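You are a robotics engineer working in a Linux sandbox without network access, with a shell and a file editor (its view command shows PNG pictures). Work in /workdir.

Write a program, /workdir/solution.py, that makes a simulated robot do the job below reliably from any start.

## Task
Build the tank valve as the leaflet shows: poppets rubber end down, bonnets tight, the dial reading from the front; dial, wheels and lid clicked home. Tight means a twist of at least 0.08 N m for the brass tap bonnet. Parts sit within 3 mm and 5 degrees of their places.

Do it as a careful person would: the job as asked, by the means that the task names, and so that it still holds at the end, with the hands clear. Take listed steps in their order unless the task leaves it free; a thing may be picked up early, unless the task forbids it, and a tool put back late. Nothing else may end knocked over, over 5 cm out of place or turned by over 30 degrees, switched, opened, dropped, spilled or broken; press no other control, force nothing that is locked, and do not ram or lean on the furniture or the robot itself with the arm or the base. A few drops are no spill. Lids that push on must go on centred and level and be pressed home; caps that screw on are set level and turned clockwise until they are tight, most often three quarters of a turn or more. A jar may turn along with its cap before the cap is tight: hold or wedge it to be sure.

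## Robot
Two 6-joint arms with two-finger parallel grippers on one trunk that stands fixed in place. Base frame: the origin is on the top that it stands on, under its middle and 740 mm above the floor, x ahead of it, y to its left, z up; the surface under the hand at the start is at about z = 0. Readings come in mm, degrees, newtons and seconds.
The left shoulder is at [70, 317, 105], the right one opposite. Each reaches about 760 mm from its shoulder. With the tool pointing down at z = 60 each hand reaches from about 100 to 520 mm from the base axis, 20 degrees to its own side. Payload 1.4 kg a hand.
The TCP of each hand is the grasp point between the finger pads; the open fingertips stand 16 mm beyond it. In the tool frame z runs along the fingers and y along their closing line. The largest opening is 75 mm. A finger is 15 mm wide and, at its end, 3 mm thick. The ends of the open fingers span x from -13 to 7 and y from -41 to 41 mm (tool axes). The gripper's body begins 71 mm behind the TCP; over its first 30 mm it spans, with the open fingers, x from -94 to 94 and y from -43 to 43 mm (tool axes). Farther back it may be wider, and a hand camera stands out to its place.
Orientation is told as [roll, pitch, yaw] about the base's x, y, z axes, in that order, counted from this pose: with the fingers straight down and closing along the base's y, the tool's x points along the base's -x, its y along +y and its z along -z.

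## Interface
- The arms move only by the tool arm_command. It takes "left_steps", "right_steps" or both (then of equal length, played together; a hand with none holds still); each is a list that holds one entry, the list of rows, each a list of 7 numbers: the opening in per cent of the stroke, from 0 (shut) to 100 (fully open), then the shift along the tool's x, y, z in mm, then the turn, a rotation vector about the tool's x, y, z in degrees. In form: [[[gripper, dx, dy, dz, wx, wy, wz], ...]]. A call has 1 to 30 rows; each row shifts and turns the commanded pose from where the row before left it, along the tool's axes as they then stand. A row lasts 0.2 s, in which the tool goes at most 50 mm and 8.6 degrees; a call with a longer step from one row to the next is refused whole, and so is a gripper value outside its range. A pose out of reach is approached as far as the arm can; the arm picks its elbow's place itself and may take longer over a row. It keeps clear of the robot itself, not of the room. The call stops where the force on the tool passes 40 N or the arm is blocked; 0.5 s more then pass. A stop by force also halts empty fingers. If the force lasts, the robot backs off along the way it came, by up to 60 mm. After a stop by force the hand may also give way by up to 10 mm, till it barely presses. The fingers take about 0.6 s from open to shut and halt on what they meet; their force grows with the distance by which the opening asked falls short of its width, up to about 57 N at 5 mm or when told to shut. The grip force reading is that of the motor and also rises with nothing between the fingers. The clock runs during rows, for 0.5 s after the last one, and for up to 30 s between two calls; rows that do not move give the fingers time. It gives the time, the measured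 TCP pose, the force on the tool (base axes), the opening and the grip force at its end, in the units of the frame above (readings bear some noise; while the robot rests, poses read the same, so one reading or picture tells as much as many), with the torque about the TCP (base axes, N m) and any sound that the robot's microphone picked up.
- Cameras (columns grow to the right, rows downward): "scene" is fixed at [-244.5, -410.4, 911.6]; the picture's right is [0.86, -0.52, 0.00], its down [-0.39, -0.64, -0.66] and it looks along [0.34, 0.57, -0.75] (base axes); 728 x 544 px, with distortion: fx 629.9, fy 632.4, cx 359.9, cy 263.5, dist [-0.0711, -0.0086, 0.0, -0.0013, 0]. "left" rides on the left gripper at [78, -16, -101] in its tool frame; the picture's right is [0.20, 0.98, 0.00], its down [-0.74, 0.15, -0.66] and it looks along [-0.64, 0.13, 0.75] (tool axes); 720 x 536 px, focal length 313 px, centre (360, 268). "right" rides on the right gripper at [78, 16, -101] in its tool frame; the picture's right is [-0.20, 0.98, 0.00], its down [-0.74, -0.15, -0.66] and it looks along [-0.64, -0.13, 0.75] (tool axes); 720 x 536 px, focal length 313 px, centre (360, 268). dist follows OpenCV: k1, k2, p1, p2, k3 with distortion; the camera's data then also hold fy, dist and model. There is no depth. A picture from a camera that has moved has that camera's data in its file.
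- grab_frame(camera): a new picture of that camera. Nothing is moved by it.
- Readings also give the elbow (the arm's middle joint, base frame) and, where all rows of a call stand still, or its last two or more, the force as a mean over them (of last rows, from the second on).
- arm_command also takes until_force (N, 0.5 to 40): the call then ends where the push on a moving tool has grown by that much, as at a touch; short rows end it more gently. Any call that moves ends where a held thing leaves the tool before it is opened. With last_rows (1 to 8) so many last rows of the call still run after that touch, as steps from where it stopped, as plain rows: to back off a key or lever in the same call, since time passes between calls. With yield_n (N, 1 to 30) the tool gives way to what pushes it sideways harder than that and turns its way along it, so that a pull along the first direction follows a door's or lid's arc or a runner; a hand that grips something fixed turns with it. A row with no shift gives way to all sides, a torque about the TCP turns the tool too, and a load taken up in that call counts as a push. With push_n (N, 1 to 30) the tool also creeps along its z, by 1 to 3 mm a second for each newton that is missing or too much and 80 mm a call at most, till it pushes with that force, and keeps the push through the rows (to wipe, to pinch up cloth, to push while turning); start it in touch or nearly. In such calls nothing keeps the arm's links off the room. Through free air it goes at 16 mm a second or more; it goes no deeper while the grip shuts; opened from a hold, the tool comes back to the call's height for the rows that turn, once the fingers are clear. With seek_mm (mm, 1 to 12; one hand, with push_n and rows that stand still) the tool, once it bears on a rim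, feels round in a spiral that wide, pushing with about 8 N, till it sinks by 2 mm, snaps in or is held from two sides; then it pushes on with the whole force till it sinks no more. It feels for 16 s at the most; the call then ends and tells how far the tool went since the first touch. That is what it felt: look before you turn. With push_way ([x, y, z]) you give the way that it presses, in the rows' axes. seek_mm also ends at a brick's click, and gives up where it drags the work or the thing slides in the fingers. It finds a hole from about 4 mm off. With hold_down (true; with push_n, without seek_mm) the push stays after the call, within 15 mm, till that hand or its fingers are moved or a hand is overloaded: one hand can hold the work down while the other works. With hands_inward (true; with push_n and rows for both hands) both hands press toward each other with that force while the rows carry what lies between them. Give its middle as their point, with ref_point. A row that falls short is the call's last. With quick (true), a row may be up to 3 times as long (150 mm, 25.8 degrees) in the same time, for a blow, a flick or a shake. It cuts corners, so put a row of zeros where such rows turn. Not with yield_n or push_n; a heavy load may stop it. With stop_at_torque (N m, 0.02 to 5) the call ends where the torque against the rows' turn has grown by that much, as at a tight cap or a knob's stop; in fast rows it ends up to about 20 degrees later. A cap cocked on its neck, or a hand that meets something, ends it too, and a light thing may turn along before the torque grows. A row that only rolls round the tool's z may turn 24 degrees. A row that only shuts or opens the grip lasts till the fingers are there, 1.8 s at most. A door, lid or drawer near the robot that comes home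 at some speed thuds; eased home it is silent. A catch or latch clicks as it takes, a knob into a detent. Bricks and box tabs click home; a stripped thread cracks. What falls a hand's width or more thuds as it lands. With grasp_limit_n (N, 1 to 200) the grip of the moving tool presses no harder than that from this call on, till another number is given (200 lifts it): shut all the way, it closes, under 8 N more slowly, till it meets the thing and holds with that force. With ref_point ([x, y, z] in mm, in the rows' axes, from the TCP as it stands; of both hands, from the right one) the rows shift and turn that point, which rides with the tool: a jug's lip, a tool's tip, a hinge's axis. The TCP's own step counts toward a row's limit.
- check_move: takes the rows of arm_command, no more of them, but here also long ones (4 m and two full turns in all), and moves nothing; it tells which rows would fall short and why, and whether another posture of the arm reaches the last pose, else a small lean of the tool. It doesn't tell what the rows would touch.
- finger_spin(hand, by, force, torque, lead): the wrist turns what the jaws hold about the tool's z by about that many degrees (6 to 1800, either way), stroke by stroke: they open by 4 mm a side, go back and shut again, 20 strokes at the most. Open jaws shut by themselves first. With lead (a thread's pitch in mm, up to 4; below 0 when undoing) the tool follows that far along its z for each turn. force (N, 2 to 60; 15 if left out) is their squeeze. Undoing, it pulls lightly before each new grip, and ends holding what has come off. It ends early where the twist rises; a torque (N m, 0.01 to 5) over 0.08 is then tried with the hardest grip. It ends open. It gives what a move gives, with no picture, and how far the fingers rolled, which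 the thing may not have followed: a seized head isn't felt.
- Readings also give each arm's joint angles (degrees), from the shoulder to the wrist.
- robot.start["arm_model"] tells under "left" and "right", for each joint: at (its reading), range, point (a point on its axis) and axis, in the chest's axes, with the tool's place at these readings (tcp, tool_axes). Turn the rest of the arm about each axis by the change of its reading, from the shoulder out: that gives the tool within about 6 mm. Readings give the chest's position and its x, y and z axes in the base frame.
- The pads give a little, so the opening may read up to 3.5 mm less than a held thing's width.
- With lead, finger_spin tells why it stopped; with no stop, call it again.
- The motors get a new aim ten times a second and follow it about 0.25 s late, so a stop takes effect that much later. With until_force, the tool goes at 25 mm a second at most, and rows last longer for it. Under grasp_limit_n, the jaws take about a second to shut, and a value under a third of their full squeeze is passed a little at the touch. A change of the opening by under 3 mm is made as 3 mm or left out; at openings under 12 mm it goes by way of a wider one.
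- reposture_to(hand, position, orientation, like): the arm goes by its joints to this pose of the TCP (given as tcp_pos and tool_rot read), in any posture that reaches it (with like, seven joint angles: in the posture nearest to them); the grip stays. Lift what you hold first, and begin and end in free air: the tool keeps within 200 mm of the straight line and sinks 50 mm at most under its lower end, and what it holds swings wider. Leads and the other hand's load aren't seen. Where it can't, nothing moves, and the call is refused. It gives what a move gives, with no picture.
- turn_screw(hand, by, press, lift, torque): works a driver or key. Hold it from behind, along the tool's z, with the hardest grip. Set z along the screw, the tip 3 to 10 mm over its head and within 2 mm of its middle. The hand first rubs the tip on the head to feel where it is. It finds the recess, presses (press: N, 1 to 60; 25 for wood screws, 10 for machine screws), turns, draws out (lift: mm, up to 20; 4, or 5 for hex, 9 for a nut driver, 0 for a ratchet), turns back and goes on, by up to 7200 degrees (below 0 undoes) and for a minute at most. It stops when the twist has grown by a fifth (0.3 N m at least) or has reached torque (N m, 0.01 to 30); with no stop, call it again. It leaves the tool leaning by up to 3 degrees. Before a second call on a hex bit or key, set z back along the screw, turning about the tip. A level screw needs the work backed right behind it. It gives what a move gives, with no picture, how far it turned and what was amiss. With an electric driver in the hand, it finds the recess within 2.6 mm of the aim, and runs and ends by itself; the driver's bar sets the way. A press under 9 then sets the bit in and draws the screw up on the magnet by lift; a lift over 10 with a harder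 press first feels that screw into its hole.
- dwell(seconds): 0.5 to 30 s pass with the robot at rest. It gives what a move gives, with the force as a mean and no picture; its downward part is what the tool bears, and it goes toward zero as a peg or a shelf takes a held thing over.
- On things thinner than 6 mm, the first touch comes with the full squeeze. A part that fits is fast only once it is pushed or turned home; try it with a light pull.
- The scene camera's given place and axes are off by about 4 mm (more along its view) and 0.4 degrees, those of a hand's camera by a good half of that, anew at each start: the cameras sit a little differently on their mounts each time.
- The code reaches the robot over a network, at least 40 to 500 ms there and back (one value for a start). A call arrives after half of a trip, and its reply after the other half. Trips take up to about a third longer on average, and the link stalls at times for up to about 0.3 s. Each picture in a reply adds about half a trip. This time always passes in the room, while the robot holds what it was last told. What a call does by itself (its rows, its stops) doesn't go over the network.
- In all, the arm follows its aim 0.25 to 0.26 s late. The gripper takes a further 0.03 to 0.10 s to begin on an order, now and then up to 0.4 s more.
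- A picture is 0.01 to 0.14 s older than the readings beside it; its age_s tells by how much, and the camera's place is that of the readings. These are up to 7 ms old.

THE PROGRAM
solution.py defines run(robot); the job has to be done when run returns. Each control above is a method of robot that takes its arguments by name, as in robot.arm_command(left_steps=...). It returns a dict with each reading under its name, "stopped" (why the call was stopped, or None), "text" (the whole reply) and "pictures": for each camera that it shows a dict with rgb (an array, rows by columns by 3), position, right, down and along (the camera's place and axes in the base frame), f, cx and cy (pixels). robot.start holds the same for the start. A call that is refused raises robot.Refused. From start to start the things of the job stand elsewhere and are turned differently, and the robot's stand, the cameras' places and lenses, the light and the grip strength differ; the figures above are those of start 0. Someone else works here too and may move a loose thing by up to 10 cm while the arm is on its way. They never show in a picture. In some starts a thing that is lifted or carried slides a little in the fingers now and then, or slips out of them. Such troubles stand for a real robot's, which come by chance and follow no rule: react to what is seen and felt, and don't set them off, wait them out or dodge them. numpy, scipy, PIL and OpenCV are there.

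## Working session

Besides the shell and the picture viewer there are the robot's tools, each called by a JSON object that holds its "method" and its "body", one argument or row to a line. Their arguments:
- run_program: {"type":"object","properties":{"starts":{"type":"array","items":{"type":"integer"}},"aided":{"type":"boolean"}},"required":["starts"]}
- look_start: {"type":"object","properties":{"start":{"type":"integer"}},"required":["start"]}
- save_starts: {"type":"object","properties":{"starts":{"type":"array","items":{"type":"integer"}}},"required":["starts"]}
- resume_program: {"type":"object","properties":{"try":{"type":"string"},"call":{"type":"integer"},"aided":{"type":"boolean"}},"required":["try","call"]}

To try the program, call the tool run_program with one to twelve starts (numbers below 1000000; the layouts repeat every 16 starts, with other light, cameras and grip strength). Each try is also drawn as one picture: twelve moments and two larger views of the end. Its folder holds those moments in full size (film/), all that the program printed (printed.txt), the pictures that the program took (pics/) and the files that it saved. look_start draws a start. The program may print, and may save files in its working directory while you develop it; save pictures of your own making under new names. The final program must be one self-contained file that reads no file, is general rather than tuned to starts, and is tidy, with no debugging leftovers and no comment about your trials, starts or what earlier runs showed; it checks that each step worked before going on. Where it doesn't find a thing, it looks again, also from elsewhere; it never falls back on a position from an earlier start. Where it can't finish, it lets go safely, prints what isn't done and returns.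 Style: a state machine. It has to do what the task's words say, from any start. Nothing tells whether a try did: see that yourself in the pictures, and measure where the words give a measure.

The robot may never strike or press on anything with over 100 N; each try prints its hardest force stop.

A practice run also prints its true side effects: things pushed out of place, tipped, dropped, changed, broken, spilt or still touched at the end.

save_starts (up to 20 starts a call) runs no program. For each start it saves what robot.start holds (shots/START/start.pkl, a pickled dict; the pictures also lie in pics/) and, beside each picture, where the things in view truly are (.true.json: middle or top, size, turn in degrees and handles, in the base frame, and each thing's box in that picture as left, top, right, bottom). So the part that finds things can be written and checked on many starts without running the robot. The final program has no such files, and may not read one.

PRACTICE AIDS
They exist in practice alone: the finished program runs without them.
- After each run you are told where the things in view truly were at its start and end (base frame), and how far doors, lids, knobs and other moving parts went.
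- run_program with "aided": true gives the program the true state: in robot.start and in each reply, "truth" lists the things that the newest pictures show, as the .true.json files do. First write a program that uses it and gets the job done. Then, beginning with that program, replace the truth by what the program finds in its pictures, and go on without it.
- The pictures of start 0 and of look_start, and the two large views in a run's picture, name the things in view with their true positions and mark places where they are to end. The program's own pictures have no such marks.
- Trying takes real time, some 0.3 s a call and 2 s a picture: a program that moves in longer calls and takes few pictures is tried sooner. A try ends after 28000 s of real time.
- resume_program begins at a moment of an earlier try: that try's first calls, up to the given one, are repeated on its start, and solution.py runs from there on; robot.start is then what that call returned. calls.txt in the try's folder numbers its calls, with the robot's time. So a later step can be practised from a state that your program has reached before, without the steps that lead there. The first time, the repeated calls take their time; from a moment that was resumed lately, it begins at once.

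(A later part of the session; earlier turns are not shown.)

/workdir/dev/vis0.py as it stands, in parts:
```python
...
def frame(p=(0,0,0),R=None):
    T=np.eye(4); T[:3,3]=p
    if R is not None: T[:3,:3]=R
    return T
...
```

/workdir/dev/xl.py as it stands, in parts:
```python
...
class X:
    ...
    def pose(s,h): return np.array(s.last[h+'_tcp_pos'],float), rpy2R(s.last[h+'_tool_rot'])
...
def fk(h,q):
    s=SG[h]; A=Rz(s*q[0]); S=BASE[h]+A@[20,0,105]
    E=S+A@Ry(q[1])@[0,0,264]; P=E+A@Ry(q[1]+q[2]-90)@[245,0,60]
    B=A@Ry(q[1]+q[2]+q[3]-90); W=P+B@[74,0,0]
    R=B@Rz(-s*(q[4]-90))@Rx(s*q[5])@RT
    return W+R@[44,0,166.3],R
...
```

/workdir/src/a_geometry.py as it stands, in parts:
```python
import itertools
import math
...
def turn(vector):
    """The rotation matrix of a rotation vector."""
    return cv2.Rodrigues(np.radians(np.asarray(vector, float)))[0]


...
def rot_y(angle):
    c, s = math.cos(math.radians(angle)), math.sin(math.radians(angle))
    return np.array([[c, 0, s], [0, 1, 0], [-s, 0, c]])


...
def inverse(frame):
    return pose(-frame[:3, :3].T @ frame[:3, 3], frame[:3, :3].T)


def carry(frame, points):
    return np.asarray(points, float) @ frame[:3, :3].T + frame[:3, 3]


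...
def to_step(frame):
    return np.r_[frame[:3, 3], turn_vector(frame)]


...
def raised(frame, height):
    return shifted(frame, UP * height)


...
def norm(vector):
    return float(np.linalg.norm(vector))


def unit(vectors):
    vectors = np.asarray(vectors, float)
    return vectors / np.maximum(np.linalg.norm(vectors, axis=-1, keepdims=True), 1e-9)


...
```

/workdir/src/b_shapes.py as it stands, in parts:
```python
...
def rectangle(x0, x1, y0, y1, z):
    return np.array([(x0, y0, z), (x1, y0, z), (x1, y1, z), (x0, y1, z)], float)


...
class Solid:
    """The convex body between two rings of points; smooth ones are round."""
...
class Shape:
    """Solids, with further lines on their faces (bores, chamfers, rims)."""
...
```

View /workdir/v/a.png

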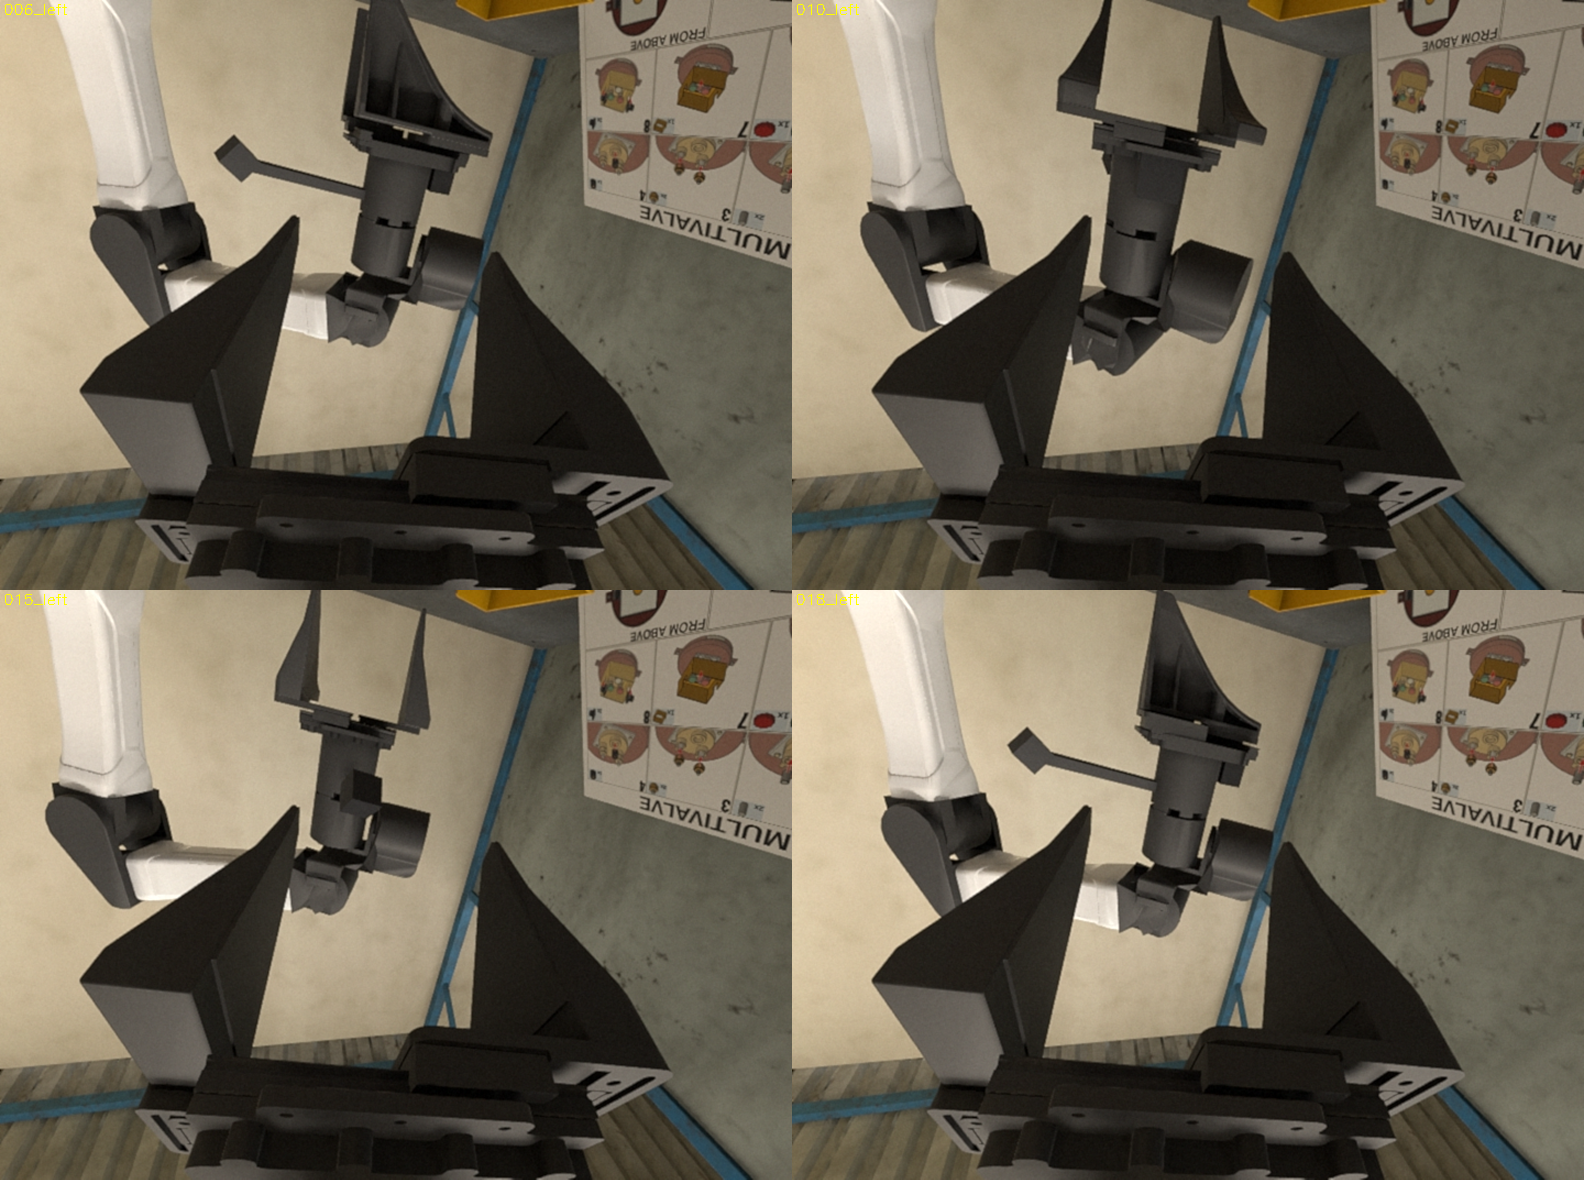

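```bash
cd /workdir && cat dev/ba6.py dev/ba3.py && cat > src/e_robot.py <<'E'
# --------------------------------------------------------------------------------------
# The robot's build. side is +1 for the right arm and -1 for the left one. Joint angles are
# rows of six; most functions take many rows at once.
# --------------------------------------------------------------------------------------

JOINT_LOW = np.array([-148.0, -88, 2, -88, 2, -118])
JOINT_HIGH = np.array([173.0, 118, 175, 88, 178, 118])
UPPER_ARM, FOREARM, FOREARM_RISE, WRIST_LINK = 264.0, 245.0, 60.0, 74.0
SHOULDER = np.array([20.0, 0.0, 105.0])
WRIST_TO_TOOL = pose(rotation=rot_y(90)) @ pose((44.0, 0.0, 166.3))
STROKE = 75.0

# Sections of a finger: z in the tool's frame, x of its back edge, and its thickness.
FINGER = np.array([(16, -7, 3), (-12, -28, 8), (-35, -52, 17), (-55, -75, 25.5), (-71, -92, 26)])
FINGER_FRONT = 6.5
# The edges of the right hand's shut fingers that its camera sees: outer outline, inner back edge.
FINGER_EDGES = {
    -1: ([(6.28, -2.64, 13.12), (6.31, -6.54, -11.27), (6.37, -22.6, -50.12), (5.44, -23.43, -68.53)],
         [(-6.78, 0.66, 14.82), (-50.16, -2.11, -33.59)]),
    1: ([(5.59, 3.99, 12.46), (6.43, 8.01, -13.4), (6.26, 25.44, -54.92), (6.3, 25.35, -62.9)],
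        [(1.79, -0.97, 11.15), (-65.59, 3.54, -44.4)])}


def hinges(axis, angles):
    """Poses that turn about one of the axes."""
    angles = np.radians(angles)
    frames = np.tile(np.eye(4), (len(angles), 1, 1))
    i, j = (axis + 1) % 3, (axis + 2) % 3
    frames[:, i, i] = frames[:, j, j] = np.cos(angles)
    frames[:, j, i] = np.sin(angles)
    frames[:, i, j] = -frames[:, j, i]
    return frames


def foot(side):
    return pose((60.0, -300.0 * side, 0.0))


def links(side, joints):
    """The poses of upper arm, forearm, wrist link, roll motor and tool."""
    q = np.atleast_2d(joints).T
    upper = foot(side) @ hinges(2, side * q[0]) @ pose(SHOULDER) @ hinges(1, q[1])
    fore = upper @ pose((0, 0, UPPER_ARM)) @ hinges(1, q[2] - 90)
    wrist = fore @ pose((FOREARM, 0, FOREARM_RISE)) @ hinges(1, q[3])
    motor = wrist @ pose((WRIST_LINK, 0, 0)) @ hinges(2, side * (90 - q[4]))
    return upper, fore, wrist, motor, motor @ hinges(0, side * q[5]) @ WRIST_TO_TOOL


def solve_joints(side, tools):
    """The joint angles that give the tool's poses; NaN where the arm is too short."""
    wrist = inverse(foot(side)) @ np.reshape(tools, (-1, 4, 4)) @ inverse(WRIST_TO_TOOL)
    swing = np.degrees(np.arctan2(wrist[:, 1, 3], wrist[:, 0, 3]))
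    m = pose(-SHOULDER) @ hinges(2, -swing) @ wrist
    pitch = np.arctan2(-m[:, 2, 0], m[:, 0, 0])
    out, up = m[:, 0, 3] - WRIST_LINK * np.cos(pitch), m[:, 2, 3] + WRIST_LINK * np.sin(pitch)
    span, lower = np.hypot(out, up), math.hypot(FOREARM, FOREARM_RISE)
    with np.errstate(invalid="ignore"):
        lean = np.arctan2(out, up) - np.arccos((UPPER_ARM ** 2 + span ** 2 - lower ** 2)
                                               / (2 * UPPER_ARM * span))
        bend = math.atan2(FOREARM_RISE, FOREARM) + np.arccos(
            (span ** 2 - UPPER_ARM ** 2 - lower ** 2) / (2 * UPPER_ARM * lower))
    sway, roll = np.arcsin(np.clip(m[:, 1, 0], -1, 1)), np.arctan2(-m[:, 1, 2], m[:, 1, 1])
    return np.c_[side * swing, np.degrees(np.c_[lean, bend, pitch + np.pi / 2 - lean - bend,
                                                np.pi / 2 - side * sway, side * roll])]


def joint_room(joints):
    """How far the joints are from their nearest limit."""
    return np.nan_to_num(np.minimum(joints - JOINT_LOW, JOINT_HIGH - joints).min(axis=-1), nan=-90)


def camera_mount(side):
    along, right = unit([-0.6435, -0.1325 * side, 0.754]), np.array([-0.2035 * side, 0.979, 0])
    right = unit(right - along * (along @ right))
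    return pose((78, 16 * side, -101), np.c_[right, np.cross(along, right), along])


def finger_edges(side, width):
    lines = [(np.array(line) + (0, sign * width / 2, 0)) * (1, side, 1)
             for sign, pair in FINGER_EDGES.items() for line in pair]
    legs = [line[i:i + 2] for line in lines for i in range(len(line) - 1)]
    return Shape([box(-1, 1, -1, 1, -21, -20, drawn="")], legs)


@functools.lru_cache(maxsize=None)
def gripper_shape(width):
    """What the gripper hides from its camera."""
    solids = [box(-92, 12, -66, 66, -101, -71)]
    for sign in (-1, 1):
        cuts = [rectangle(back, FINGER_FRONT, sign * width / 2, sign * (width / 2 + thickness), z)
                for z, back, thickness in FINGER]
        solids += [Solid(*pair) for pair in zip(cuts, cuts[1:])]
    return Shape(solids)


@functools.lru_cache(maxsize=None)
def gripper_balls(side, width):
    """Balls (x, y, z, radius) that fill the gripper, in the tool's frame."""
    balls = []
    for z in (14.5, 8, 1, -7, -15, -25, -37, -52, -66):
        back, thickness = (np.interp(-z, -FINGER[:, 0], FINGER[:, k]) for k in (1, 2))
        radius = thickness / 2
        count = math.ceil((FINGER_FRONT - back - thickness) / max(5, 1.3 * radius)) + 1
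        balls += [(x, sign * (width / 2 + radius), z, radius) for sign in (-1, 1)
                  for x in np.linspace(back + radius, FINGER_FRONT - radius, count)]
    balls += [(x, y, -86, 16) for x in (-78, -55, -30, -6) for y in (-30, 0, 30)]
    balls += [(-44, 0, z, 33) for z in (-115, -145, -170)]
    balls += [(x, 0.2 * x * side, -109, 6) for x in (0, 15, 30, 45, 60)]
    cube = [(x, y, z) for x in (-6, 6) for y in (-6, 6) for z in (-18, -6)]
    balls += [(*point, 8) for point in carry(camera_mount(side), cube)]
    return np.array(balls, float)


LINK_BALLS = [np.array(balls, float) for balls in (
    [(0, 0, z, 45) for z in range(0, 265, 53)],
    [(x, 0, FOREARM_RISE, 38) for x in range(20, 246, 45)],
    [(35, 0, 0, 36), (WRIST_LINK, 0, 68, 42)],
    [(0, 0, 0, 36)])]


def place_balls(frames, balls):
    """The balls carried by each of the frames: an array of frames by balls by four."""
    centres = balls[:, :3] @ frames[:, :3, :3].transpose(0, 2, 1) + frames[:, None, :3, 3]
    return np.concatenate([centres, np.broadcast_to(balls[:, 3:], centres.shape[:2] + (1,))], axis=2)


E
sed -i 's/^import itertools/import functools\nimport itertools/' src/a_geometry.py
cat > dev/k1.py <<'E'
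from lib import *
import xl
rng=np.random.default_rng(0)
for h,s in(('left',-1),('right',1)):
    q=rng.uniform([-60,-20,40,-30,40,-100],[60,70,130,80,140,100],(5,6))
    T=links(s,q)[-1]
    print(max(norm(xl.fk(h,a)[0]-t[:3,3])+norm(xl.fk(h,a)[1]-t[:3,:3]) for a,t in zip(q,T)), np.abs(solve_joints(s,T)-q).max())
print(gripper_balls(1,30).shape)
E
OMP_NUM_THREADS=1 python3 dev/k1.py
```

```text
from lib import *
from multiprocessing import Pool
old=pickle.load(open('dev/ba3.pkl','rb'))
def job(st):
    D=pickle.load(open(f'runs/007_start{st}/views.pkl','rb')); out=[]
    good=[View(d[2]).camera@T for d,(T,q) in list(zip(D,old[st]))[1:] if q>0.65]
    c=np.median([g[:3,3] for g in good],0); y=np.median([yaw_of(g) for g in good])
    for i,d in enumerate(D):
        v=View(d[2]); T,q=old[st][i]
        if q>0.62:
            T=T@flat(0,0,.3); T[:3,3]*=27/28; cands=[v.camera@T@flat(0,0,-40)]
        else:
            cands=[p for s,p in search_shape(v,VALVE,[pose((c[0],c[1],0),turn([a,b,0])@rot_z(y+k)) for k in (-4,0,4) for a,b in((0,0),(3,3),(-3,3),(3,-3),(-3,-3))],level_shifts(36,3,(-12,-4,4,12)),keep=4)]
        f=max([fit_shape(VALVE,p,[(v,v.camera)],[20,20,15,5,5,8],reaches=(6,4,3,2,1.5),gap=4) for p in cands],key=lambda f:f.quality)
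        out.append(dict(h=d[0],r=d[1],cam=v.camera,T=inverse(v.camera)@f.pose,q=f.quality,info=f.information,q0=d[3] if i else None,q1=d[4] if i else None))
    print(st,sum(o['q']>0.6 for o in out),to_step(out[0]['cam']@out[0]['T']))
    return out
if __name__=='__main__':
    with Pool(2) as p: R=dict(zip((9,13,8),p.map(job,(9,13,8))))
    pickle.dump(R,open('dev/ba6.pkl','wb'))
from shapefit import *
def make(a,ch,pz,pt,dr,dz,gx,gR,gr,gz,tx,ty,tR,tr,tz,b,bz,r1,r2,z2,z3,r3):
    S=[bar(r3,z3,z2,drawn='high low'),bar(r2,z2,0,top=r1,drawn='high'),box(-a,a,-a,a,0,pz,drawn='low high'),Solid(square(a,pz),square(a-ch,pt),drawn='high'),bar(dr,pt,dz),bar(gR,dz,gz,gx),bar(tR,dz,tz,tx,ty),bar(tR,dz,tz,tx,-ty)]
    S+=[bar(4.3,pt,bz,sx*b,sy*b,drawn='high') for sx in (-1,1) for sy in (-1,1)]
    S+=[box(tx+11,tx+28,y-6,y+6,tz-14,tz-2,drawn='') for y in (ty,-ty)]
    return Shape(S,[closed(circle(gr,gz,gx)),closed(circle(tr,tz,tx,ty)),closed(circle(tr,tz,tx,-ty))])
par=dict(a=51.5,ch=2.5,pz=5,pt=8,dr=45.4,dz=22,gx=-22.7,gR=17.4,gr=10.5,gz=35,tx=14.4,ty=28,tR=12.7,tr=8.6,tz=39,b=40.3,bz=12,r1=98,r2=103,z2=-12,z3=-36,r3=105)
if __name__=='__main__':
  sh=make(**par); res={}
  for st,V0 in ((9,(311,-15)),(13,(309,-14)),(8,(305,-15))):
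    D=pickle.load(open(f'runs/007_start{st}/views.pkl','rb')); res[st]=[]
    for i,d in enumerate(D):
        v=View(d[2])
        if i: v.blockers=[(Shape([box(-1,1,-0.18,1,0.5,1).moved(np.eye(4))]),np.eye(4),0)][:0]
        c=search_shape(v,sh,[flat(*V0,36,y) for y in range(-24,25,6)],level_shifts(36,3,(-8,0,8)),keep=3)
        fits=[fit_shape(sh,p,[(v,v.camera)],[20,20,15,5,5,8],reaches=(8,6,4,3,2,1.5),gap=5) for s,p in c]
        f=max(fits,key=lambda f:f.quality)
        res[st].append((inverse(v.camera)@f.pose,f.quality))
        if i%10==0: print(st,i,round(c[0][0],2),round(f.quality,2),to_step(f.pose))
  pickle.dump(res,open('dev/ba3.pkl','wb'))
1.8262852374530035e-13 1.4210854715202004e-13
2.1324647823548686e-13 4.263256414560601e-14
(124, 4)
```

```bash
cd /workdir && cat > dev/build.sh <<'E'
#!/bin/bash
# build.sh [extra dev files]  -> solution.py
cd /workdir; cat src/*.py "$@" > solution.py; python3 -m py_compile solution.py && wc -l solution.py
E
chmod +x dev/build.sh; cat > dev/lay.py <<'E'
import json,glob,sys
for st in (map(int,sys.argv[1:]) if len(sys.argv)>1 else range(16)):
    T={}
    for f in glob.glob(f'/workdir/shots/{st}/pics/*.true.json'):
        for t in json.load(open(f))['things']: T[t['name'],tuple(t['centre'])]=t
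    short=lambda n:{'tap poppet':'pop','gauge magnet rotor':'rot','yellow valve housing':'HOUS','vent hose stub':'stub','brass tap bonnet':'bon','red hand wheel':'red','green hand wheel':'grn','level dial':'dial','clear housing lid':'LID','small drilled block':'blk'}.get(n,n)
    print(st,' '.join('%s(%d,%d%s%s)'%(short(t['name']),*t['centre'][:2],',y%d'%t['yaw'] if short(t['name']) in('HOUS','stub','dial','LID','blk') or t['tilt'] else '',',T%d'%t['tilt'] if t['tilt'] else (',z%d'%t['centre'][2] if 'pop' in t['name'] else '')) for t in sorted(T.values(),key=lambda t:t['name'])))
E
python3 dev/lay.py
```

```text
0 bon(268,510,y38,T90) bon(217,573,y-135,T90) LID(426,495,y-82) rot(340,667) grn(89,641) dial(302,571,y-82) red(478,231) blk(162,434,y-73) pop(156,453,z24) pop(168,415,z24) stub(245,59,y179) stub(126,-158,y-62) HOUS(380,0,y-169)
1 bon(275,-43) bon(188,34,y152,T90) LID(520,37,y-76) rot(323,-50) grn(382,188) dial(358,63,y-79) red(406,-183) blk(186,-106,y-94) tank valve leaflet(596,-353) pop(187,-86,z24) stub(374,-459,y172) stub(199,-747,y72) HOUS(135,-530,y45)
2 bon(319,83) bon(154,176) LID(455,144,y33) rot(362,300) grn(278,326) dial(318,187,y148) red(455,4) blk(129,-14,y-77) tank valve leaflet(578,-278) pop(125,6,z24) pop(171,-82,z14) stub(236,-237,y119) stub(350,-483,y30) HOUS(378,-347,y87)
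3 bon(328,185) LID(446,119,y174) rot(414,0) grn(50,98) red(129,-86) blk(179,60,y-76) tank valve leaflet(653,-135) pop(174,80,z24) pop(192,-69,z14) stub(406,-459,y43) stub(125,-496,y-94) HOUS(425,-323,y-149)
4 bon(162,96) bon(311,212,y-179,T90) LID(593,174,y-88) rot(416,47) grn(169,227) dial(410,297,y-120) red(219,57) blk(359,126,y-69) tank valve leaflet(667,-224) pop(352,145,z24) pop(366,108,z24) stub(143,-159,y24) stub(276,-590,y37) HOUS(429,-302,y-80)
5 bon(166,28,y174,T90) bon(262,18) LID(457,-83,y179) rot(356,123) grn(467,64) dial(255,75,y20) red(262,-166) blk(287,-75,y-54) tank valve leaflet(660,-353) pop(276,-59,z24) pop(357,-152,z14) stub(402,-553,y-39) stub(499,-360,y6) HOUS(150,-520,y-148)
6 bon(294,15) bon(266,176,y154,T90) LID(556,137,y-109) rot(289,95) grn(203,80) dial(402,35,y-96) red(507,-83) blk(166,-82,y-96) tank valve leaflet(537,-414) pop(168,-63,z24) pop(281,-34,z14) stub(303,-653,y57) stub(243,-303,y-65) HOUS(107,-619,y-116)
7 bon(137,181) bon(232,254,y93,T90) LID(572,192,y107) rot(457,-43) grn(449,63) dial(347,326,y34) red(260,147) blk(377,105,y-99) tank valve leaflet(655,-268) pop(380,125,z24) stub(400,-236,y120) HOUS(313,-405,y-169)
8 bon(172,406,y-15,T90) LID(519,334,y18) rot(447,79) grn(463,196) dial(382,410,y67) red(160,91) blk(315,192,y-58) tank valve leaflet(662,-111) pop(304,209,z24) stub(294,-362,y-177) stub(158,-210,y-14) HOUS(422,-243,y71)
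9 bon(145,234) bon(236,252,y120,T90) LID(532,373,y88) rot(318,450) grn(462,39) dial(331,318,y-119) red(137,1) blk(379,160,y-65) tank valve leaflet(633,-27) pop(371,178,z24) pop(171,82,z14) stub(386,-262,y85) stub(421,-388,y95) HOUS(259,-244,y-160)
10 bon(221,-121) bon(121,-170,y-95,T90) LID(221,137,y46) rot(254,-361) grn(313,-101) dial(109,-92,y-1) red(318,-23) blk(390,-294,y-28) tank valve leaflet(595,227) pop(372,-285,z24) pop(408,-304,z24) stub(615,-125,y-141) stub(750,-116,y-120) HOUS(753,14,y-171)
11 bon(220,304,y159,T90) LID(460,208,y76) rot(273,406) grn(427,380) dial(336,251,y-99) red(184,-82) blk(155,150,y-78) tank valve leaflet(608,-154) pop(151,169,z24) pop(151,38,z14) stub(431,-361,y116) stub(84,-142,y-46) HOUS(295,-298,y22)
12 bon(159,81,y-100,T90) bon(374,174,y-1,T90) LID(566,54,y89) rot(529,166) grn(220,345) red(174,-34) blk(250,75,y-116) tank valve leaflet(578,-294) pop(258,93,z24) pop(241,57,z24) stub(317,-473,y-67) stub(148,-333,y-160) HOUS(295,-315,y166)
13 bon(180,197) bon(160,357,y24,T90) LID(481,376,y107) rot(97,68) grn(461,48) dial(219,416,y135) red(460,-96) blk(348,179,y-76) tank valve leaflet(617,-28) pop(343,198,z24) pop(195,52,z14) stub(414,-225,y-68) stub(465,-409,y-30) HOUS(275,-241,y-123)
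14 bon(173,106) bon(380,244,y87,T90) LID(480,112,y-64) rot(336,-13) grn(149,-208) dial(265,206,y-152) red(341,-84) blk(118,-27,y-119) tank valve leaflet(624,-258) pop(128,-10,z24) pop(109,-45,z24) stub(409,-454,y54) stub(267,-313,y66) HOUS(83,-614,y24)
15 bon(287,78,y119,T90) bon(273,192,y91,T90) LID(508,160,y144) rot(352,215) grn(198,205) dial(437,302,y-114) red(145,-133) blk(170,43,y-70) tank valve leaflet(642,-175) pop(163,62,z24) pop(245,32,z14) stub(131,-465,y-7) stub(464,-98,y-26) HOUS(352,-361,y-18)
```

```bash
cd /workdir && cat > dev/e5.py <<'E'
import pickle
def run(robot):
    log=[]; s=1; h='right'
    def meas(r): return pose(r[h+'_tcp_pos'],Rotation.from_euler('xyz',r[h+'_tool_rot'],degrees=True).as_matrix()@np.diag([-1.,1,-1]))
    cmd=[meas(robot.start)]
    def send(poses,tag,g=0,hold=0,**kw):
        rows=[]
        for p in poses:
            rows.append([g,*map(float,to_step(inverse(cmd[0])@p))]); cmd[0]=p
        rows+=[[g,0,0,0,0,0,0]]*hold
        r=robot.arm_command(right_steps=[rows],**kw); log.append((tag,cmd[0].copy(),meas(r),{k:v for k,v in r.items() if k!='pictures'})); return r
    def line(T,n):
        st=to_step(inverse(cmd[0])@T); return [cmd[0]@pose(st[:3]*k/n,turn(st[3:]*k/n)) for k in range(1,n+1)]
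    D=np.diag([-1.,1,-1])
    send(line(pose((300,-500,130),D),12),'go'); send(line(pose((300,-500,40),D),6),'go')
    for k in range(3): send([cmd[0]],'wait')
    q=solve_joints(s,cmd[0])[0]
    for d in [.1]*8+[-.1]*14+[.1]*12+[-.5,.5,-.5,.5,-1,1,-1,1,-3,3,-3,3]:
        q=q+d; send(links(s,q)[-1],'stair')
    for d in (3,-3,3,-3):
        send(links(s,q+d*np.linspace(0,1,6)[1:,None])[-1],'slow'); q=q+d; send([cmd[0]],'wait')
    send(line(pose((300,-500,40),D),6),'go')
    for f in (3,6,12):
        send(line(pose((300,-500,5),D),14),'touch%d'%f,until_force=f); send([cmd[0]],'wait',hold=2)
        send(line(raised(cmd[0],25),3),'up'); cmd[0]=log[-1][2]; send(line(pose((300,-500,40),D),6),'go')
    send(line(pose((300,-500,20),D),6),'go')
    for f in (5,15,28):
        send([cmd[0]],'push%d'%f,hold=9,push_n=f); send([cmd[0]],'wait',hold=2)
    send(line(raised(cmd[0],25),3),'up')
    pickle.dump(log,open('log.pkl','wb'))
E
dev/build.sh dev/e5.py
```

```text
602 solution.py
```

{"method": "run_program", "body": {
  "starts": [8,0]
}}

```text
start 8: the program crashed; ended at 42 s after 48 calls; force stops 0; side effects: none; picture: runs/008_start8/film.png
truly, at the start (base frame, mm): tap poppet middle [304.0, 209.0, 24.0], turned -58.0 degrees; gauge magnet rotor middle [447.0, 79.0, 10.0], turned -122.0 degrees; yellow valve housing middle [422.0, -243.0, 38.0], turned 71.0 degrees; vent hose stub middle [294.0, -362.0, 19.0], turned -177.0 degrees; vent hose stub middle [158.0, -210.0, 19.0], turned -14.0 degrees; red hand wheel middle [160.0, 91.0, 8.0], turned 33.0 degrees; brass tap bonnet middle [172.0, 406.0, 11.0], turned -15.0 degrees; green hand wheel middle [463.0, 196.0, 8.0], turned 21.0 degrees; level dial middle [382.0, 410.0, 8.0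], turned 67.0 degrees; clear housing lid middle [519.0, 334.0, 14.0], turned 18.0 degrees; small drilled block middle [315.0, 192.0, 11.0], turned -58.0 degrees; tank valve leaflet middle [662.0, -111.0, 133.0], turned -92.0 degrees
truly, at the end (base frame, mm): tap poppet middle [304.0, 209.0, 24.0], turned -58.0 degrees; gauge magnet rotor middle [447.0, 79.0, 10.0], turned -122.0 degrees; yellow valve housing middle [422.0, -243.0, 38.0], turned 71.0 degrees; vent hose stub middle [294.0, -362.0, 19.0], turned -177.0 degrees; vent hose stub middle [158.0, -210.0, 19.0], turned -14.0 degrees; red hand wheel middle [160.0, 91.0, 8.0], turned 33.0 degrees; brass tap bonnet middle [172.0, 406.0, 11.0], turned -15.0 degrees; green hand wheel middle [463.0, 196.0, 8.0], turned 21.0 degrees; level dial middle [382.0, 410.0, 8.0], turned 67.0 degrees; clear housing lid middle [519.0, 334.0, 14.0], turned 18.0 degrees; small drilled block middle [315.0, 192.0, 11.0], turned -58.0 degrees
Traceback (most recent call last):
  File "solution.py", line 591, in run
    q=q+d; send(links(s,q)[-1],'stair')
           ~~~~^^^^^^^^^^^^^^^^^^^^^^^^
  File "solution.py", line 583, in send
    r=robot.arm_command(right_steps=[rows],**kw); log.append((tag,cmd[0].copy(),meas(r),{k:v for k,v in r.items() if k!='pictures'})); return r
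Refused: row 1 steps farther than a row can; nothing moved

start 0: the program crashed; ended at 43 s after 48 calls; force stops 0; side effects: none; picture: runs/008_start0/film.png
truly, at the start (base frame, mm): tap poppet middle [156.0, 453.0, 24.0], turned -73.0 degrees; tap poppet middle [168.0, 415.0, 24.0], turned -73.0 degrees; gauge magnet rotor middle [340.0, 667.0, 10.0], turned -47.0 degrees; yellow valve housing middle [380.0, 0.0, 38.0], turned -169.0 degrees; vent hose stub middle [245.0, 59.0, 19.0], turned 179.0 degrees; vent hose stub middle [126.0, -158.0, 19.0], turned -62.0 degrees; brass tap bonnet middle [268.0, 510.0, 11.0], turned 38.0 degrees; red hand wheel middle [478.0, 231.0, 8.0], turned -73.0 degrees; brass tap bonnet middle [217.0, 573.0, 11.0], turned -135.0 degrees; green hand wheel middle [89.0, 641.0, 8.0], turned -93.0 degrees; level dial middle [302.0, 571.0, 8.0], turned -82.0 degrees; clear housing lid middle [426.0, 495.0, 14.0], turned -82.0 degrees; small drilled block middle [162.0, 434.0, 11.0], turned -73.0 degrees
truly, at the end (base frame, mm): tap poppet middle [156.0, 453.0, 24.0], turned -73.0 degrees; tap poppet middle [168.0, 415.0, 24.0], turned -73.0 degrees; gauge magnet rotor middle [340.0, 667.0, 10.0], turned -47.0 degrees; yellow valve housing middle [380.0, 0.0, 38.0], turned -169.0 degrees; vent hose stub middle [245.0, 59.0, 19.0], turned 179.0 degrees; vent hose stub middle [126.0, -158.0, 19.0], turned -62.0 degrees; brass tap bonnet middle [268.0, 510.0, 11.0], turned 38.0 degrees; red hand wheel middle [478.0, 231.0, 8.0], turned -73.0 degrees; brass tap bonnet middle [217.0, 573.0, 11.0], turned -135.0 degrees; green hand wheel middle [89.0, 641.0, 8.0], turned -93.0 degrees; level dial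 middle [302.0, 571.0, 8.0], turned -82.0 degrees; clear housing lid middle [426.0, 495.0, 14.0], turned -82.0 degrees; small drilled block middle [162.0, 434.0, 11.0], turned -73.0 degrees
Traceback (most recent call last):
  File "solution.py", line 591, in run
    q=q+d; send(links(s,q)[-1],'stair')
           ~~~~^^^^^^^^^^^^^^^^^^^^^^^^
  File "solution.py", line 583, in send
    r=robot.arm_command(right_steps=[rows],**kw); log.append((tag,cmd[0].copy(),meas(r),{k:v for k,v in r.items() if k!='pictures'})); return r
Refused: row 1 steps farther than a row can; nothing moved
```

```bash
cd /workdir && sed -i 's/-3,3,-3,3\]/-2,2,-2,2]/' dev/e5.py && dev/build.sh dev/e5.py
```

```text
602 solution.py
```

{"method": "run_program", "body": {
  "starts": [8]
}}

```text
start 8: the program ran to its end; ended at 95 s after 80 calls; force stops 0; side effects: none; picture: runs/009_start8/film.png
truly, at the start (base frame, mm): tap poppet middle [304.0, 209.0, 24.0], turned -58.0 degrees; gauge magnet rotor middle [447.0, 79.0, 10.0], turned -122.0 degrees; yellow valve housing middle [422.0, -243.0, 38.0], turned 71.0 degrees; vent hose stub middle [294.0, -362.0, 19.0], turned -177.0 degrees; vent hose stub middle [158.0, -210.0, 19.0], turned -14.0 degrees; red hand wheel middle [160.0, 91.0, 8.0], turned 33.0 degrees; brass tap bonnet middle [172.0, 406.0, 11.0], turned -15.0 degrees; green hand wheel middle [463.0, 196.0, 8.0], turned 21.0 degrees; level dial middle [382.0, 410.0, 8.0], turned 67.0 degrees; clear housing lid middle [519.0, 334.0, 14.0], turned 18.0 degrees; small drilled block middle [315.0, 192.0, 11.0], turned -58.0 degrees; tank valve leaflet middle [662.0, -111.0, 133.0], turned -92.0 degrees
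truly, at the end (base frame, mm): tap poppet middle [304.0, 209.0, 24.0], turned -58.0 degrees; gauge magnet rotor middle [447.0, 79.0, 10.0], turned -122.0 degrees; yellow valve housing middle [422.0, -243.0, 38.0], turned 71.0 degrees; vent hose stub middle [294.0, -362.0, 19.0], turned -177.0 degrees; vent hose stub middle [158.0, -210.0, 19.0], turned -14.0 degrees; red hand wheel middle [160.0, 91.0, 8.0], turned 33.0 degrees; brass tap bonnet middle [172.0, 406.0, 11.0], turned -15.0 degrees; green hand wheel middle [463.0, 196.0, 8.0], turned 21.0 degrees; level dial middle [382.0, 410.0, 8.0], turned 67.0 degrees; clear housing lid middle [519.0, 334.0, 14.0], turned 18.0 degrees; small drilled block middle [315.0, 192.0, 11.0], turned -58.0 degrees
```

```bash
cd /workdir && cat > dev/lag1.py <<'E'
from lib import *
L=pickle.load(open(sorted(glob.glob('runs/*_start8/log.pkl'))[-1],'rb'))
q00=None
for tag,c,m,r in L:
    qc,qm=solve_joints(1,c)[0],solve_joints(1,m)[0]
    if tag=='stair' and q00 is None: q00=qp
    if tag=='stair': print(tag,'%.1f'%(qc-q00)[0],'lag',qc-qm,'F',r['right_contact_force'])
    else: print(tag,'c',c[:3,3],'m',m[:3,3],'lag',qc-qm,'F',r['right_contact_force'],r.get('right_mean force'),r['stopped'],r['clock'])
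    qp=qc
print([r['text'] for t,c,m,r in L if t in('touch6','push15')])
E
OMP_NUM_THREADS=1 python3 dev/lag1.py
```

```text
go c [ 300. -500.  130.] m [ 299.  -499.5  131.7] lag [-0.05  0.01  0.32 -0.52 -0.25 -0.45] F [-1.0, 1.0, -0.5] None None 3.0
go c [ 300. -500.   40.] m [ 299.8 -500.8   40.7] lag [ 0.09  0.03  0.12 -0.1  -0.08  0.09] F [0.3, -0.5, -0.5] None None 4.9
wait c [ 300. -500.   40.] m [ 299.4 -501.    40.3] lag [ 0.17 -0.08  0.17 -0.16 -0.06  0.07] F [0.3, 0.9, 0.1] [-0.2, 0.14, 0.34] None 5.7
wait c [ 300. -500.   40.] m [ 299.4 -501.    40.3] lag [ 0.17 -0.08  0.17 -0.16 -0.06  0.07] F [0.0, 0.2, 0.0] [-0.24, 0.26, -0.03] None 6.5
wait c [ 300. -500.   40.] m [ 299.4 -501.    40.3] lag [ 0.17 -0.08  0.17 -0.16 -0.06  0.07] F [0.0, -0.6, 1.3] [-0.08, 0.32, 0.04] None 7.4
stair 0.1 lag [ 0.23  0.08 -0.33  0.31 -0.07  0.13] F [0.0, -0.3, 0.3]
stair 0.2 lag [ 0.2  -0.02  0.03  0.01  0.16  0.1 ] F [-0.6, 0.4, -0.6]
stair 0.3 lag [ 0.21  0.12 -0.35  0.33  0.23  0.2 ] F [-0.5, 0.8, -0.2]
stair 0.4 lag [ 0.01  0.21 -0.28  0.33 -0.01  0.  ] F [1.0, 0.0, 0.2]
stair 0.5 lag [ 0.21  0.18 -0.13  0.1   0.17  0.2 ] F [0.1, 0.5, -0.9]
stair 0.6 lag [ 0.12  0.01 -0.05 -0.03  0.15  0.2 ] F [-0.7, 0.4, -0.5]
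stair 0.7 lag [ 0.2   0.15 -0.25  0.18  0.27  0.28] F [0.9, -0.7, -0.6]
stair 0.8 lag [ 0.01  0.18 -0.11  0.18  0.05  0.19] F [-0.9, 0.0, 0.3]
stair 0.7 lag [ 0.05 -0.06 -0.02  0.06  0.08  0.12] F [-1.4, 0.9, -0.4]
stair 0.6 lag [ 0.18 -0.11  0.09 -0.11  0.23  0.16] F [0.7, -0.1, -0.5]
stair 0.5 lag [ 0.   -0.12 -0.02 -0.05 -0.06 -0.01] F [-0.7, 0.2, -1.3]
stair 0.4 lag [ 0.13 -0.01 -0.12  0.19  0.1   0.02] F [0.3, -0.2, -1.5]
stair 0.3 lag [ 0.06 -0.18  0.03 -0.02 -0.08 -0.04] F [-0.7, 0.6, 0.1]
stair 0.2 lag [ 0.13  0.15 -0.3   0.2  -0.06 -0.07] F [-0.3, 0.0, -1.2]
stair 0.1 lag [-0.   -0.01 -0.05 -0.04 -0.19 -0.21] F [0.4, 1.0, 0.2]
stair -0.0 lag [ 0.2  -0.16  0.16 -0.07 -0.06 -0.1 ] F [-0.6, 1.0, 0.0]
stair -0.1 lag [ 0.07 -0.02  0.04 -0.04 -0.15  0.07] F [-1.8, 0.5, -0.4]
stair -0.2 lag [ 0.05 -0.16  0.17 -0.29  0.03 -0.05] F [-0.6, 0.7, -0.5]
stair -0.3 lag [-0.06 -0.07 -0.03 -0.14 -0.2  -0.16] F [0.7, -0.1, -0.7]
stair -0.4 lag [ 0.09  0.04 -0.14  0.09 -0.17 -0.12] F [0.4, -1.5, -0.1]
stair -0.5 lag [ 0.05 -0.08  0.03 -0.04 -0.23 -0.06] F [-0.5, -0.4, 0.9]
stair -0.6 lag [ 0.11 -0.18  0.12 -0.15 -0.07 -0.1 ] F [-1.1, 1.0, -1.0]
stair -0.5 lag [ 0.17  0.16 -0.16 -0.04  0.05 -0.04] F [0.6, -0.2, 1.0]
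stair -0.4 lag [ 0.25  0.28 -0.21  0.18  0.15  0.14] F [-0.3, -0.2, -0.4]
stair -0.3 lag [ 0.1   0.01  0.06 -0.12  0.06  0.1 ] F [1.5, -1.1, -0.8]
stair -0.2 lag [ 0.24  0.16 -0.33  0.19  0.13  0.24] F [0.3, 0.3, 0.1]
stair -0.1 lag [ 0.12  0.28 -0.38  0.24 -0.03  0.22] F [0.7, -0.1, -0.7]
stair -0.0 lag [ 0.28  0.2  -0.   -0.1   0.2   0.28] F [-0.7, 1.1, -0.8]
stair 0.1 lag [ 0.17  0.21 -0.04 -0.04 -0.02  0.27] F [0.3, 0.4, 0.4]
stair 0.2 lag [ 0.36  0.06 -0.01 -0.03  0.16  0.36] F [-0.4, -0.6, 0.3]
stair 0.3 lag [ 0.01  0.03  0.09 -0.02 -0.13  0.11] F [-0.7, -0.7, 0.6]
stair 0.4 lag [ 0.24 -0.    0.04  0.03  0.09  0.33] F [0.8, -1.1, 0.1]
stair 0.5 lag [ 0.31  0.2  -0.27  0.17  0.24  0.4 ] F [0.7, 0.0, 0.2]
stair 0.6 lag [ 0.15  0.28 -0.21  0.19  0.01  0.34] F [0.5, -1.1, -0.1]
stair 0.1 lag [ 0.15  0.12 -0.24  0.09 -0.13  0.25] F [-1.0, 0.7, 0.0]
stair 0.6 lag [ 0.    0.1   0.07  0.01 -0.04  0.19] F [-0.1, 0.0, 1.7]
stair 0.1 lag [-0.04 -0.07 -0.06 -0.02  0.04 -0.14] F [1.3, -0.6, 0.4]
stair 0.6 lag [0.14 0.18 0.04 0.01 0.24 0.13] F [-0.7, -0.1, -0.6]
stair -0.4 lag [ 0.11 -0.28  0.08 -0.17 -0.18 -0.1 ] F [-0.4, 0.3, -0.5]
stair 0.6 lag [ 0.1   0.08 -0.21  0.35  0.24  0.09] F [0.3, -2.0, -0.5]
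stair -0.4 lag [ 0.08 -0.09 -0.22  0.16 -0.15 -0.22] F [0.7, -0.2, -0.1]
stair 0.6 lag [ 0.25  0.19 -0.14  0.18  0.24  0.24] F [0.6, -0.2, -0.5]
stair -1.4 lag [-0.1  -0.38  0.07 -0.06 -0.2  -0.28] F [-0.3, 0.6, -1.3]
stair 0.6 lag [-0.01  0.08 -0.25  0.54  0.22 -0.02] F [1.0, 0.4, 0.9]
stair -1.4 lag [-0.18 -0.04 -0.37  0.12 -0.14 -0.37] F [0.9, -0.6, 0.4]
stair 0.6 lag [ 0.16  0.53 -0.34  0.18  0.21  0.15] F [1.4, -0.2, 0.0]
slow c [ 272.7  -469.84   17.48] m [ 274.7 -472.4   19.5] lag [ 0.18  0.19  0.46  0.03 -0.04  0.25] F [-0.3, -0.1, 3.7] None None 47.5
wait c [ 272.7  -469.84   17.48] m [ 274.7 -472.4   19.5] lag [ 0.14  0.24  0.4   0.1  -0.12  0.21] F [1.6, -0.7, 3.7] [0.67, -0.14, 4.03] None 48.3
slow c [ 295.72 -494.75   35.58] m [ 294.1 -495.2   34.7] lag [ 0.06 -0.07 -0.2   0.03 -0.32  0.04] F [-0.4, -0.5, -0.4] None None 49.9
wait c [ 295.72 -494.75   35.58] m [ 294.1 -495.2   34.7] lag [ 0.06 -0.07 -0.2   0.03 -0.32  0.04] F [0.5, 0.5, 0.1] [0.39, -0.33, -0.14] None 50.8
slow c [ 272.7  -469.84   17.48] m [ 275.4 -472.3   19. ] lag [0.16 0.41 0.18 0.49 0.09 0.27] F [2.6, -0.5, 8.5] None None 52.4
wait c [ 272.7  -469.84   17.48] m [ 275.2 -472.3   18.9] lag [ 0.03  0.37  0.14  0.5  -0.18  0.22] F [1.7, -0.6, 7.1] [1.26, -0.42, 6.85] None 53.2
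slow c [ 295.72 -494.75   35.58] m [ 294.9 -494.7   35.3] lag [-0.03  0.05 -0.17  0.05 -0.2  -0.05] F [-1.1, 1.0, 0.0] None None 54.9
wait c [ 295.72 -494.75   35.58] m [ 295.  -494.8   35.3] lag [-0.02  0.02 -0.13  0.04 -0.2  -0.04] F [0.2, -0.3, -1.0] [0.22, 0.01, -0.4] None 55.7
go c [ 300. -500.   40.] m [ 299.3 -500.7   40. ] lag [ 0.11 -0.12  0.12 -0.17 -0.12  0.11] F [1.1, -0.8, -0.6] None None 57.6
touch3 c [ 300. -500.    5.] m [ 299.4 -501.6   17.2] lag [ 0.2   0.94  1.67 -2.63 -0.14  0.3 ] F [-0.2, 0.8, 0.4] None stopped in row 12 (right hand): the force on the tool changed by as much as was asked; the commanded pose now lies on the row's line, as far along as the tool got 60.5
wait c [ 300. -500.    5.] m [ 299.4 -500.6   16.7] lag [ 0.02  0.95  1.51 -2.57 -0.2   0.22] F [0.2, 0.6, 0.4] [0.41, -0.08, 0.47] None 61.8
up c [ 300. -500.   30.] m [ 298.7 -500.8   40.1] lag [ 0.17  0.67  1.47 -2.3  -0.12  0.27] F [0.2, -0.4, 0.0] None None 63.0
go c [ 300. -500.   40.] m [ 299.9 -499.9   40.5] lag [ 0.05  0.    0.12 -0.18  0.08 -0.05] F [0.6, -0.8, -0.3] None None 64.8
touch6 c [ 300. -500.    5.] m [ 300.8 -500.4   17. ] lag [-0.02  0.97  1.62 -2.45 -0.02 -0.12] F [-0.7, 0.4, -0.1] None stopped in row 12 (right hand): the force on the tool changed by as much as was asked; the commanded pose now lies on the row's line, as far along as the tool got 68.0
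wait c [ 300. -500.    5.] m [ 300.8 -500.5   16.9] lag [-0.01  0.95  1.62 -2.43 -0.02 -0.11] F [-1.9, 0.5, 0.5] [-0.72, 0.64, 0.01] None 69.2
up c [ 300. -500.   30.] m [ 300.4 -499.4   40.7] lag [-0.11  0.72  1.58 -2.3   0.   -0.21] F [-0.1, 0.2, -0.7] None None 70.4
go c [ 300. -500.   40.] m [ 300.  -500.5   40.6] lag [ 0.05  0.01  0.13 -0.08 -0.08 -0.15] F [0.4, 0.6, -0.2] None None 72.2
touch12 c [ 300. -500.    5.] m [ 299.2 -500.4   16.8] lag [ 0.11  1.13  1.32 -2.4  -0.08 -0.09] F [-0.8, 1.1, 0.1] None stopped in row 13 (right hand): the force on the tool changed by as much as was asked; the commanded pose now lies on the row's line, as far along as the tool got 75.5
wait c [ 300. -500.    5.] m [ 299.2 -500.4   16.8] lag [ 0.11  1.13  1.32 -2.4  -0.08 -0.09] F [-0.1, 0.0, 0.2] [-0.43, 0.43, 0.13] None 76.8
up c [ 300. -500.   30.] m [ 300.  -501.5   39.8] lag [ 0.16  0.44  1.72 -2.19 -0.14 -0.04] F [0.8, -0.3, -0.4] None None 78.0
go c [ 300. -500.   40.] m [ 299.7 -500.    40.6] lag [ 0.09  0.23 -0.14  0.07  0.12 -0.01] F [1.8, -1.2, 0.1] None None 79.8
go c [ 300. -500.   20.] m [ 300.4 -500.    21.6] lag [ 0.04  0.29  0.05 -0.09  0.17  0.04] F [-0.8, 0.0, 0.3] None None 81.7
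push5 c [ 300. -500.   20.] m [ 299.8 -499.4   16.3] lag [ 0.02  0.03 -0.89  1.11  0.17  0.02] F [0.3, -0.2, 5.4] [0.63, -0.31, 4.64] None 84.3
wait c [ 300. -500.   20.] m [ 299.8 -499.4   16.3] lag [ 0.02  0.03 -0.89  1.11  0.17  0.02] F [0.6, -0.6, 4.2] [0.55, -0.57, 5.34] None 85.5
push15 c [ 300. -500.   20.] m [ 299.1 -499.7   15.7] lag [ 0.1  -0.01 -0.99  1.17  0.12  0.1 ] F [2.2, 0.1, 15.5] [1.5, 0.24, 14.5] None 88.2
wait c [ 300. -500.   20.] m [ 299.1 -499.7   15.7] lag [ 0.1  -0.01 -0.99  1.17  0.12  0.1 ] F [1.4, -0.1, 15.6] [1.48, 0.29, 15.12] None 89.4
push28 c [ 300. -500.   20.] m [ 296.7 -498.4   12.3] lag [-0.11 -0.2  -1.71  1.61 -0.45 -0.21] F [3.2, 0.4, 29.1] [2.14, 1.66, 26.47] None 92.0
wait c [ 300. -500.   20.] m [ 296.7 -498.4   12.3] lag [-0.11 -0.2  -1.71  1.61 -0.45 -0.21] F [2.4, 0.2, 28.4] [2.95, 1.69, 28.49] None 93.3
up c [ 300. -500.   45.] m [ 299.2 -501.2   25. ] lag [ 0.21 -1.21 -3.12  4.52 -0.11  0.01] F [0.3, 0.1, 0.1] None None 94.5
["clock: 68.0\nleft_tcp_pos: [398.1, 298.3, 131.1]\nleft_tool_rot: [-0.1, -0.1, 0.2]\nleft_contact_force: [-1.0, 0.4, -0.1]\nleft_wrist_torque: [-0.01, 0.0, -0.04]\nleft_grip_width: 75.0\nleft_grasp_force: 0.0\nleft_joint angles: [0.2, 24.9, 0.0, 72.7, 82.3, 89.9, 0.4]\nleft_elbow: [191.1, 300.0, 345.1]\nright_tcp_pos: [300.8, -500.4, 17.0]\nright_tool_rot: [-0.1, -0.1, -0.1]\nright_contact_force: [-0.7, 0.4, -0.1]\nright_wrist_torque: [0.0, -0.02, -0.02]\nright_grip_width: 0.0\nright_grasp_force: 43.2\nright_joint angles: [-35.1, 20.8, 0.0, 104.9, 54.1, 90.0, -35.0]\nright_elbow: [153.0, -365.0, 352.2]\nright joints allow a turn about the tool's z of: [160.0, -80.0]\nchest position: [-0.0, 0.0, 105.0]\nchest axes: [[1.0, 0.0, 0.0], [0.0, 1.0, 0.0], [0.0, 0.0, 1.0]]\nstopped in row 12 (right hand): the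 force on the tool changed by as much as was asked; the commanded pose now lies on the row's line, as far along as the tool got", "clock: 88.2\nleft_tcp_pos: [398.1, 298.3, 131.1]\nleft_tool_rot: [-0.1, -0.1, 0.2]\nleft_contact_force: [0.6, 0.0, -0.1]\nleft_mean force: [-0.06, -0.08, -0.11]\nleft_wrist_torque: [-0.04, 0.02, 0.01]\nleft_grip_width: 75.0\nleft_grasp_force: 0.1\nleft_joint angles: [0.2, 24.9, 0.0, 72.7, 82.3, 89.9, 0.4]\nleft_elbow: [191.1, 300.0, 345.1]\nright_tcp_pos: [299.1, -499.7, 15.7]\nright_tool_rot: [0.0, -0.2, 0.0]\nright_contact_force: [2.2, 0.1, 15.5]\nright_mean force: [1.5, 0.24, 14.5]\nright_wrist_torque: [0.0, 0.03, -0.01]\nright_grip_width: 0.0\nright_grasp_force: 42.9\nright_joint angles: [-35.2, 20.6, 0.0, 105.6, 53.6, 89.9, -35.2]\nright_elbow: [152.0, -365.0, 351.8]\nright joints allow a turn about the tool's z of: [160.0, -80.0]\nchest position: [-0.0, 0.0, 105.0]\nchest axes: [[1.0, 0.0, 0.0002], [0.0, 1.0, -0.0003], [-0.0002, 0.0003, 1.0]]"]
```

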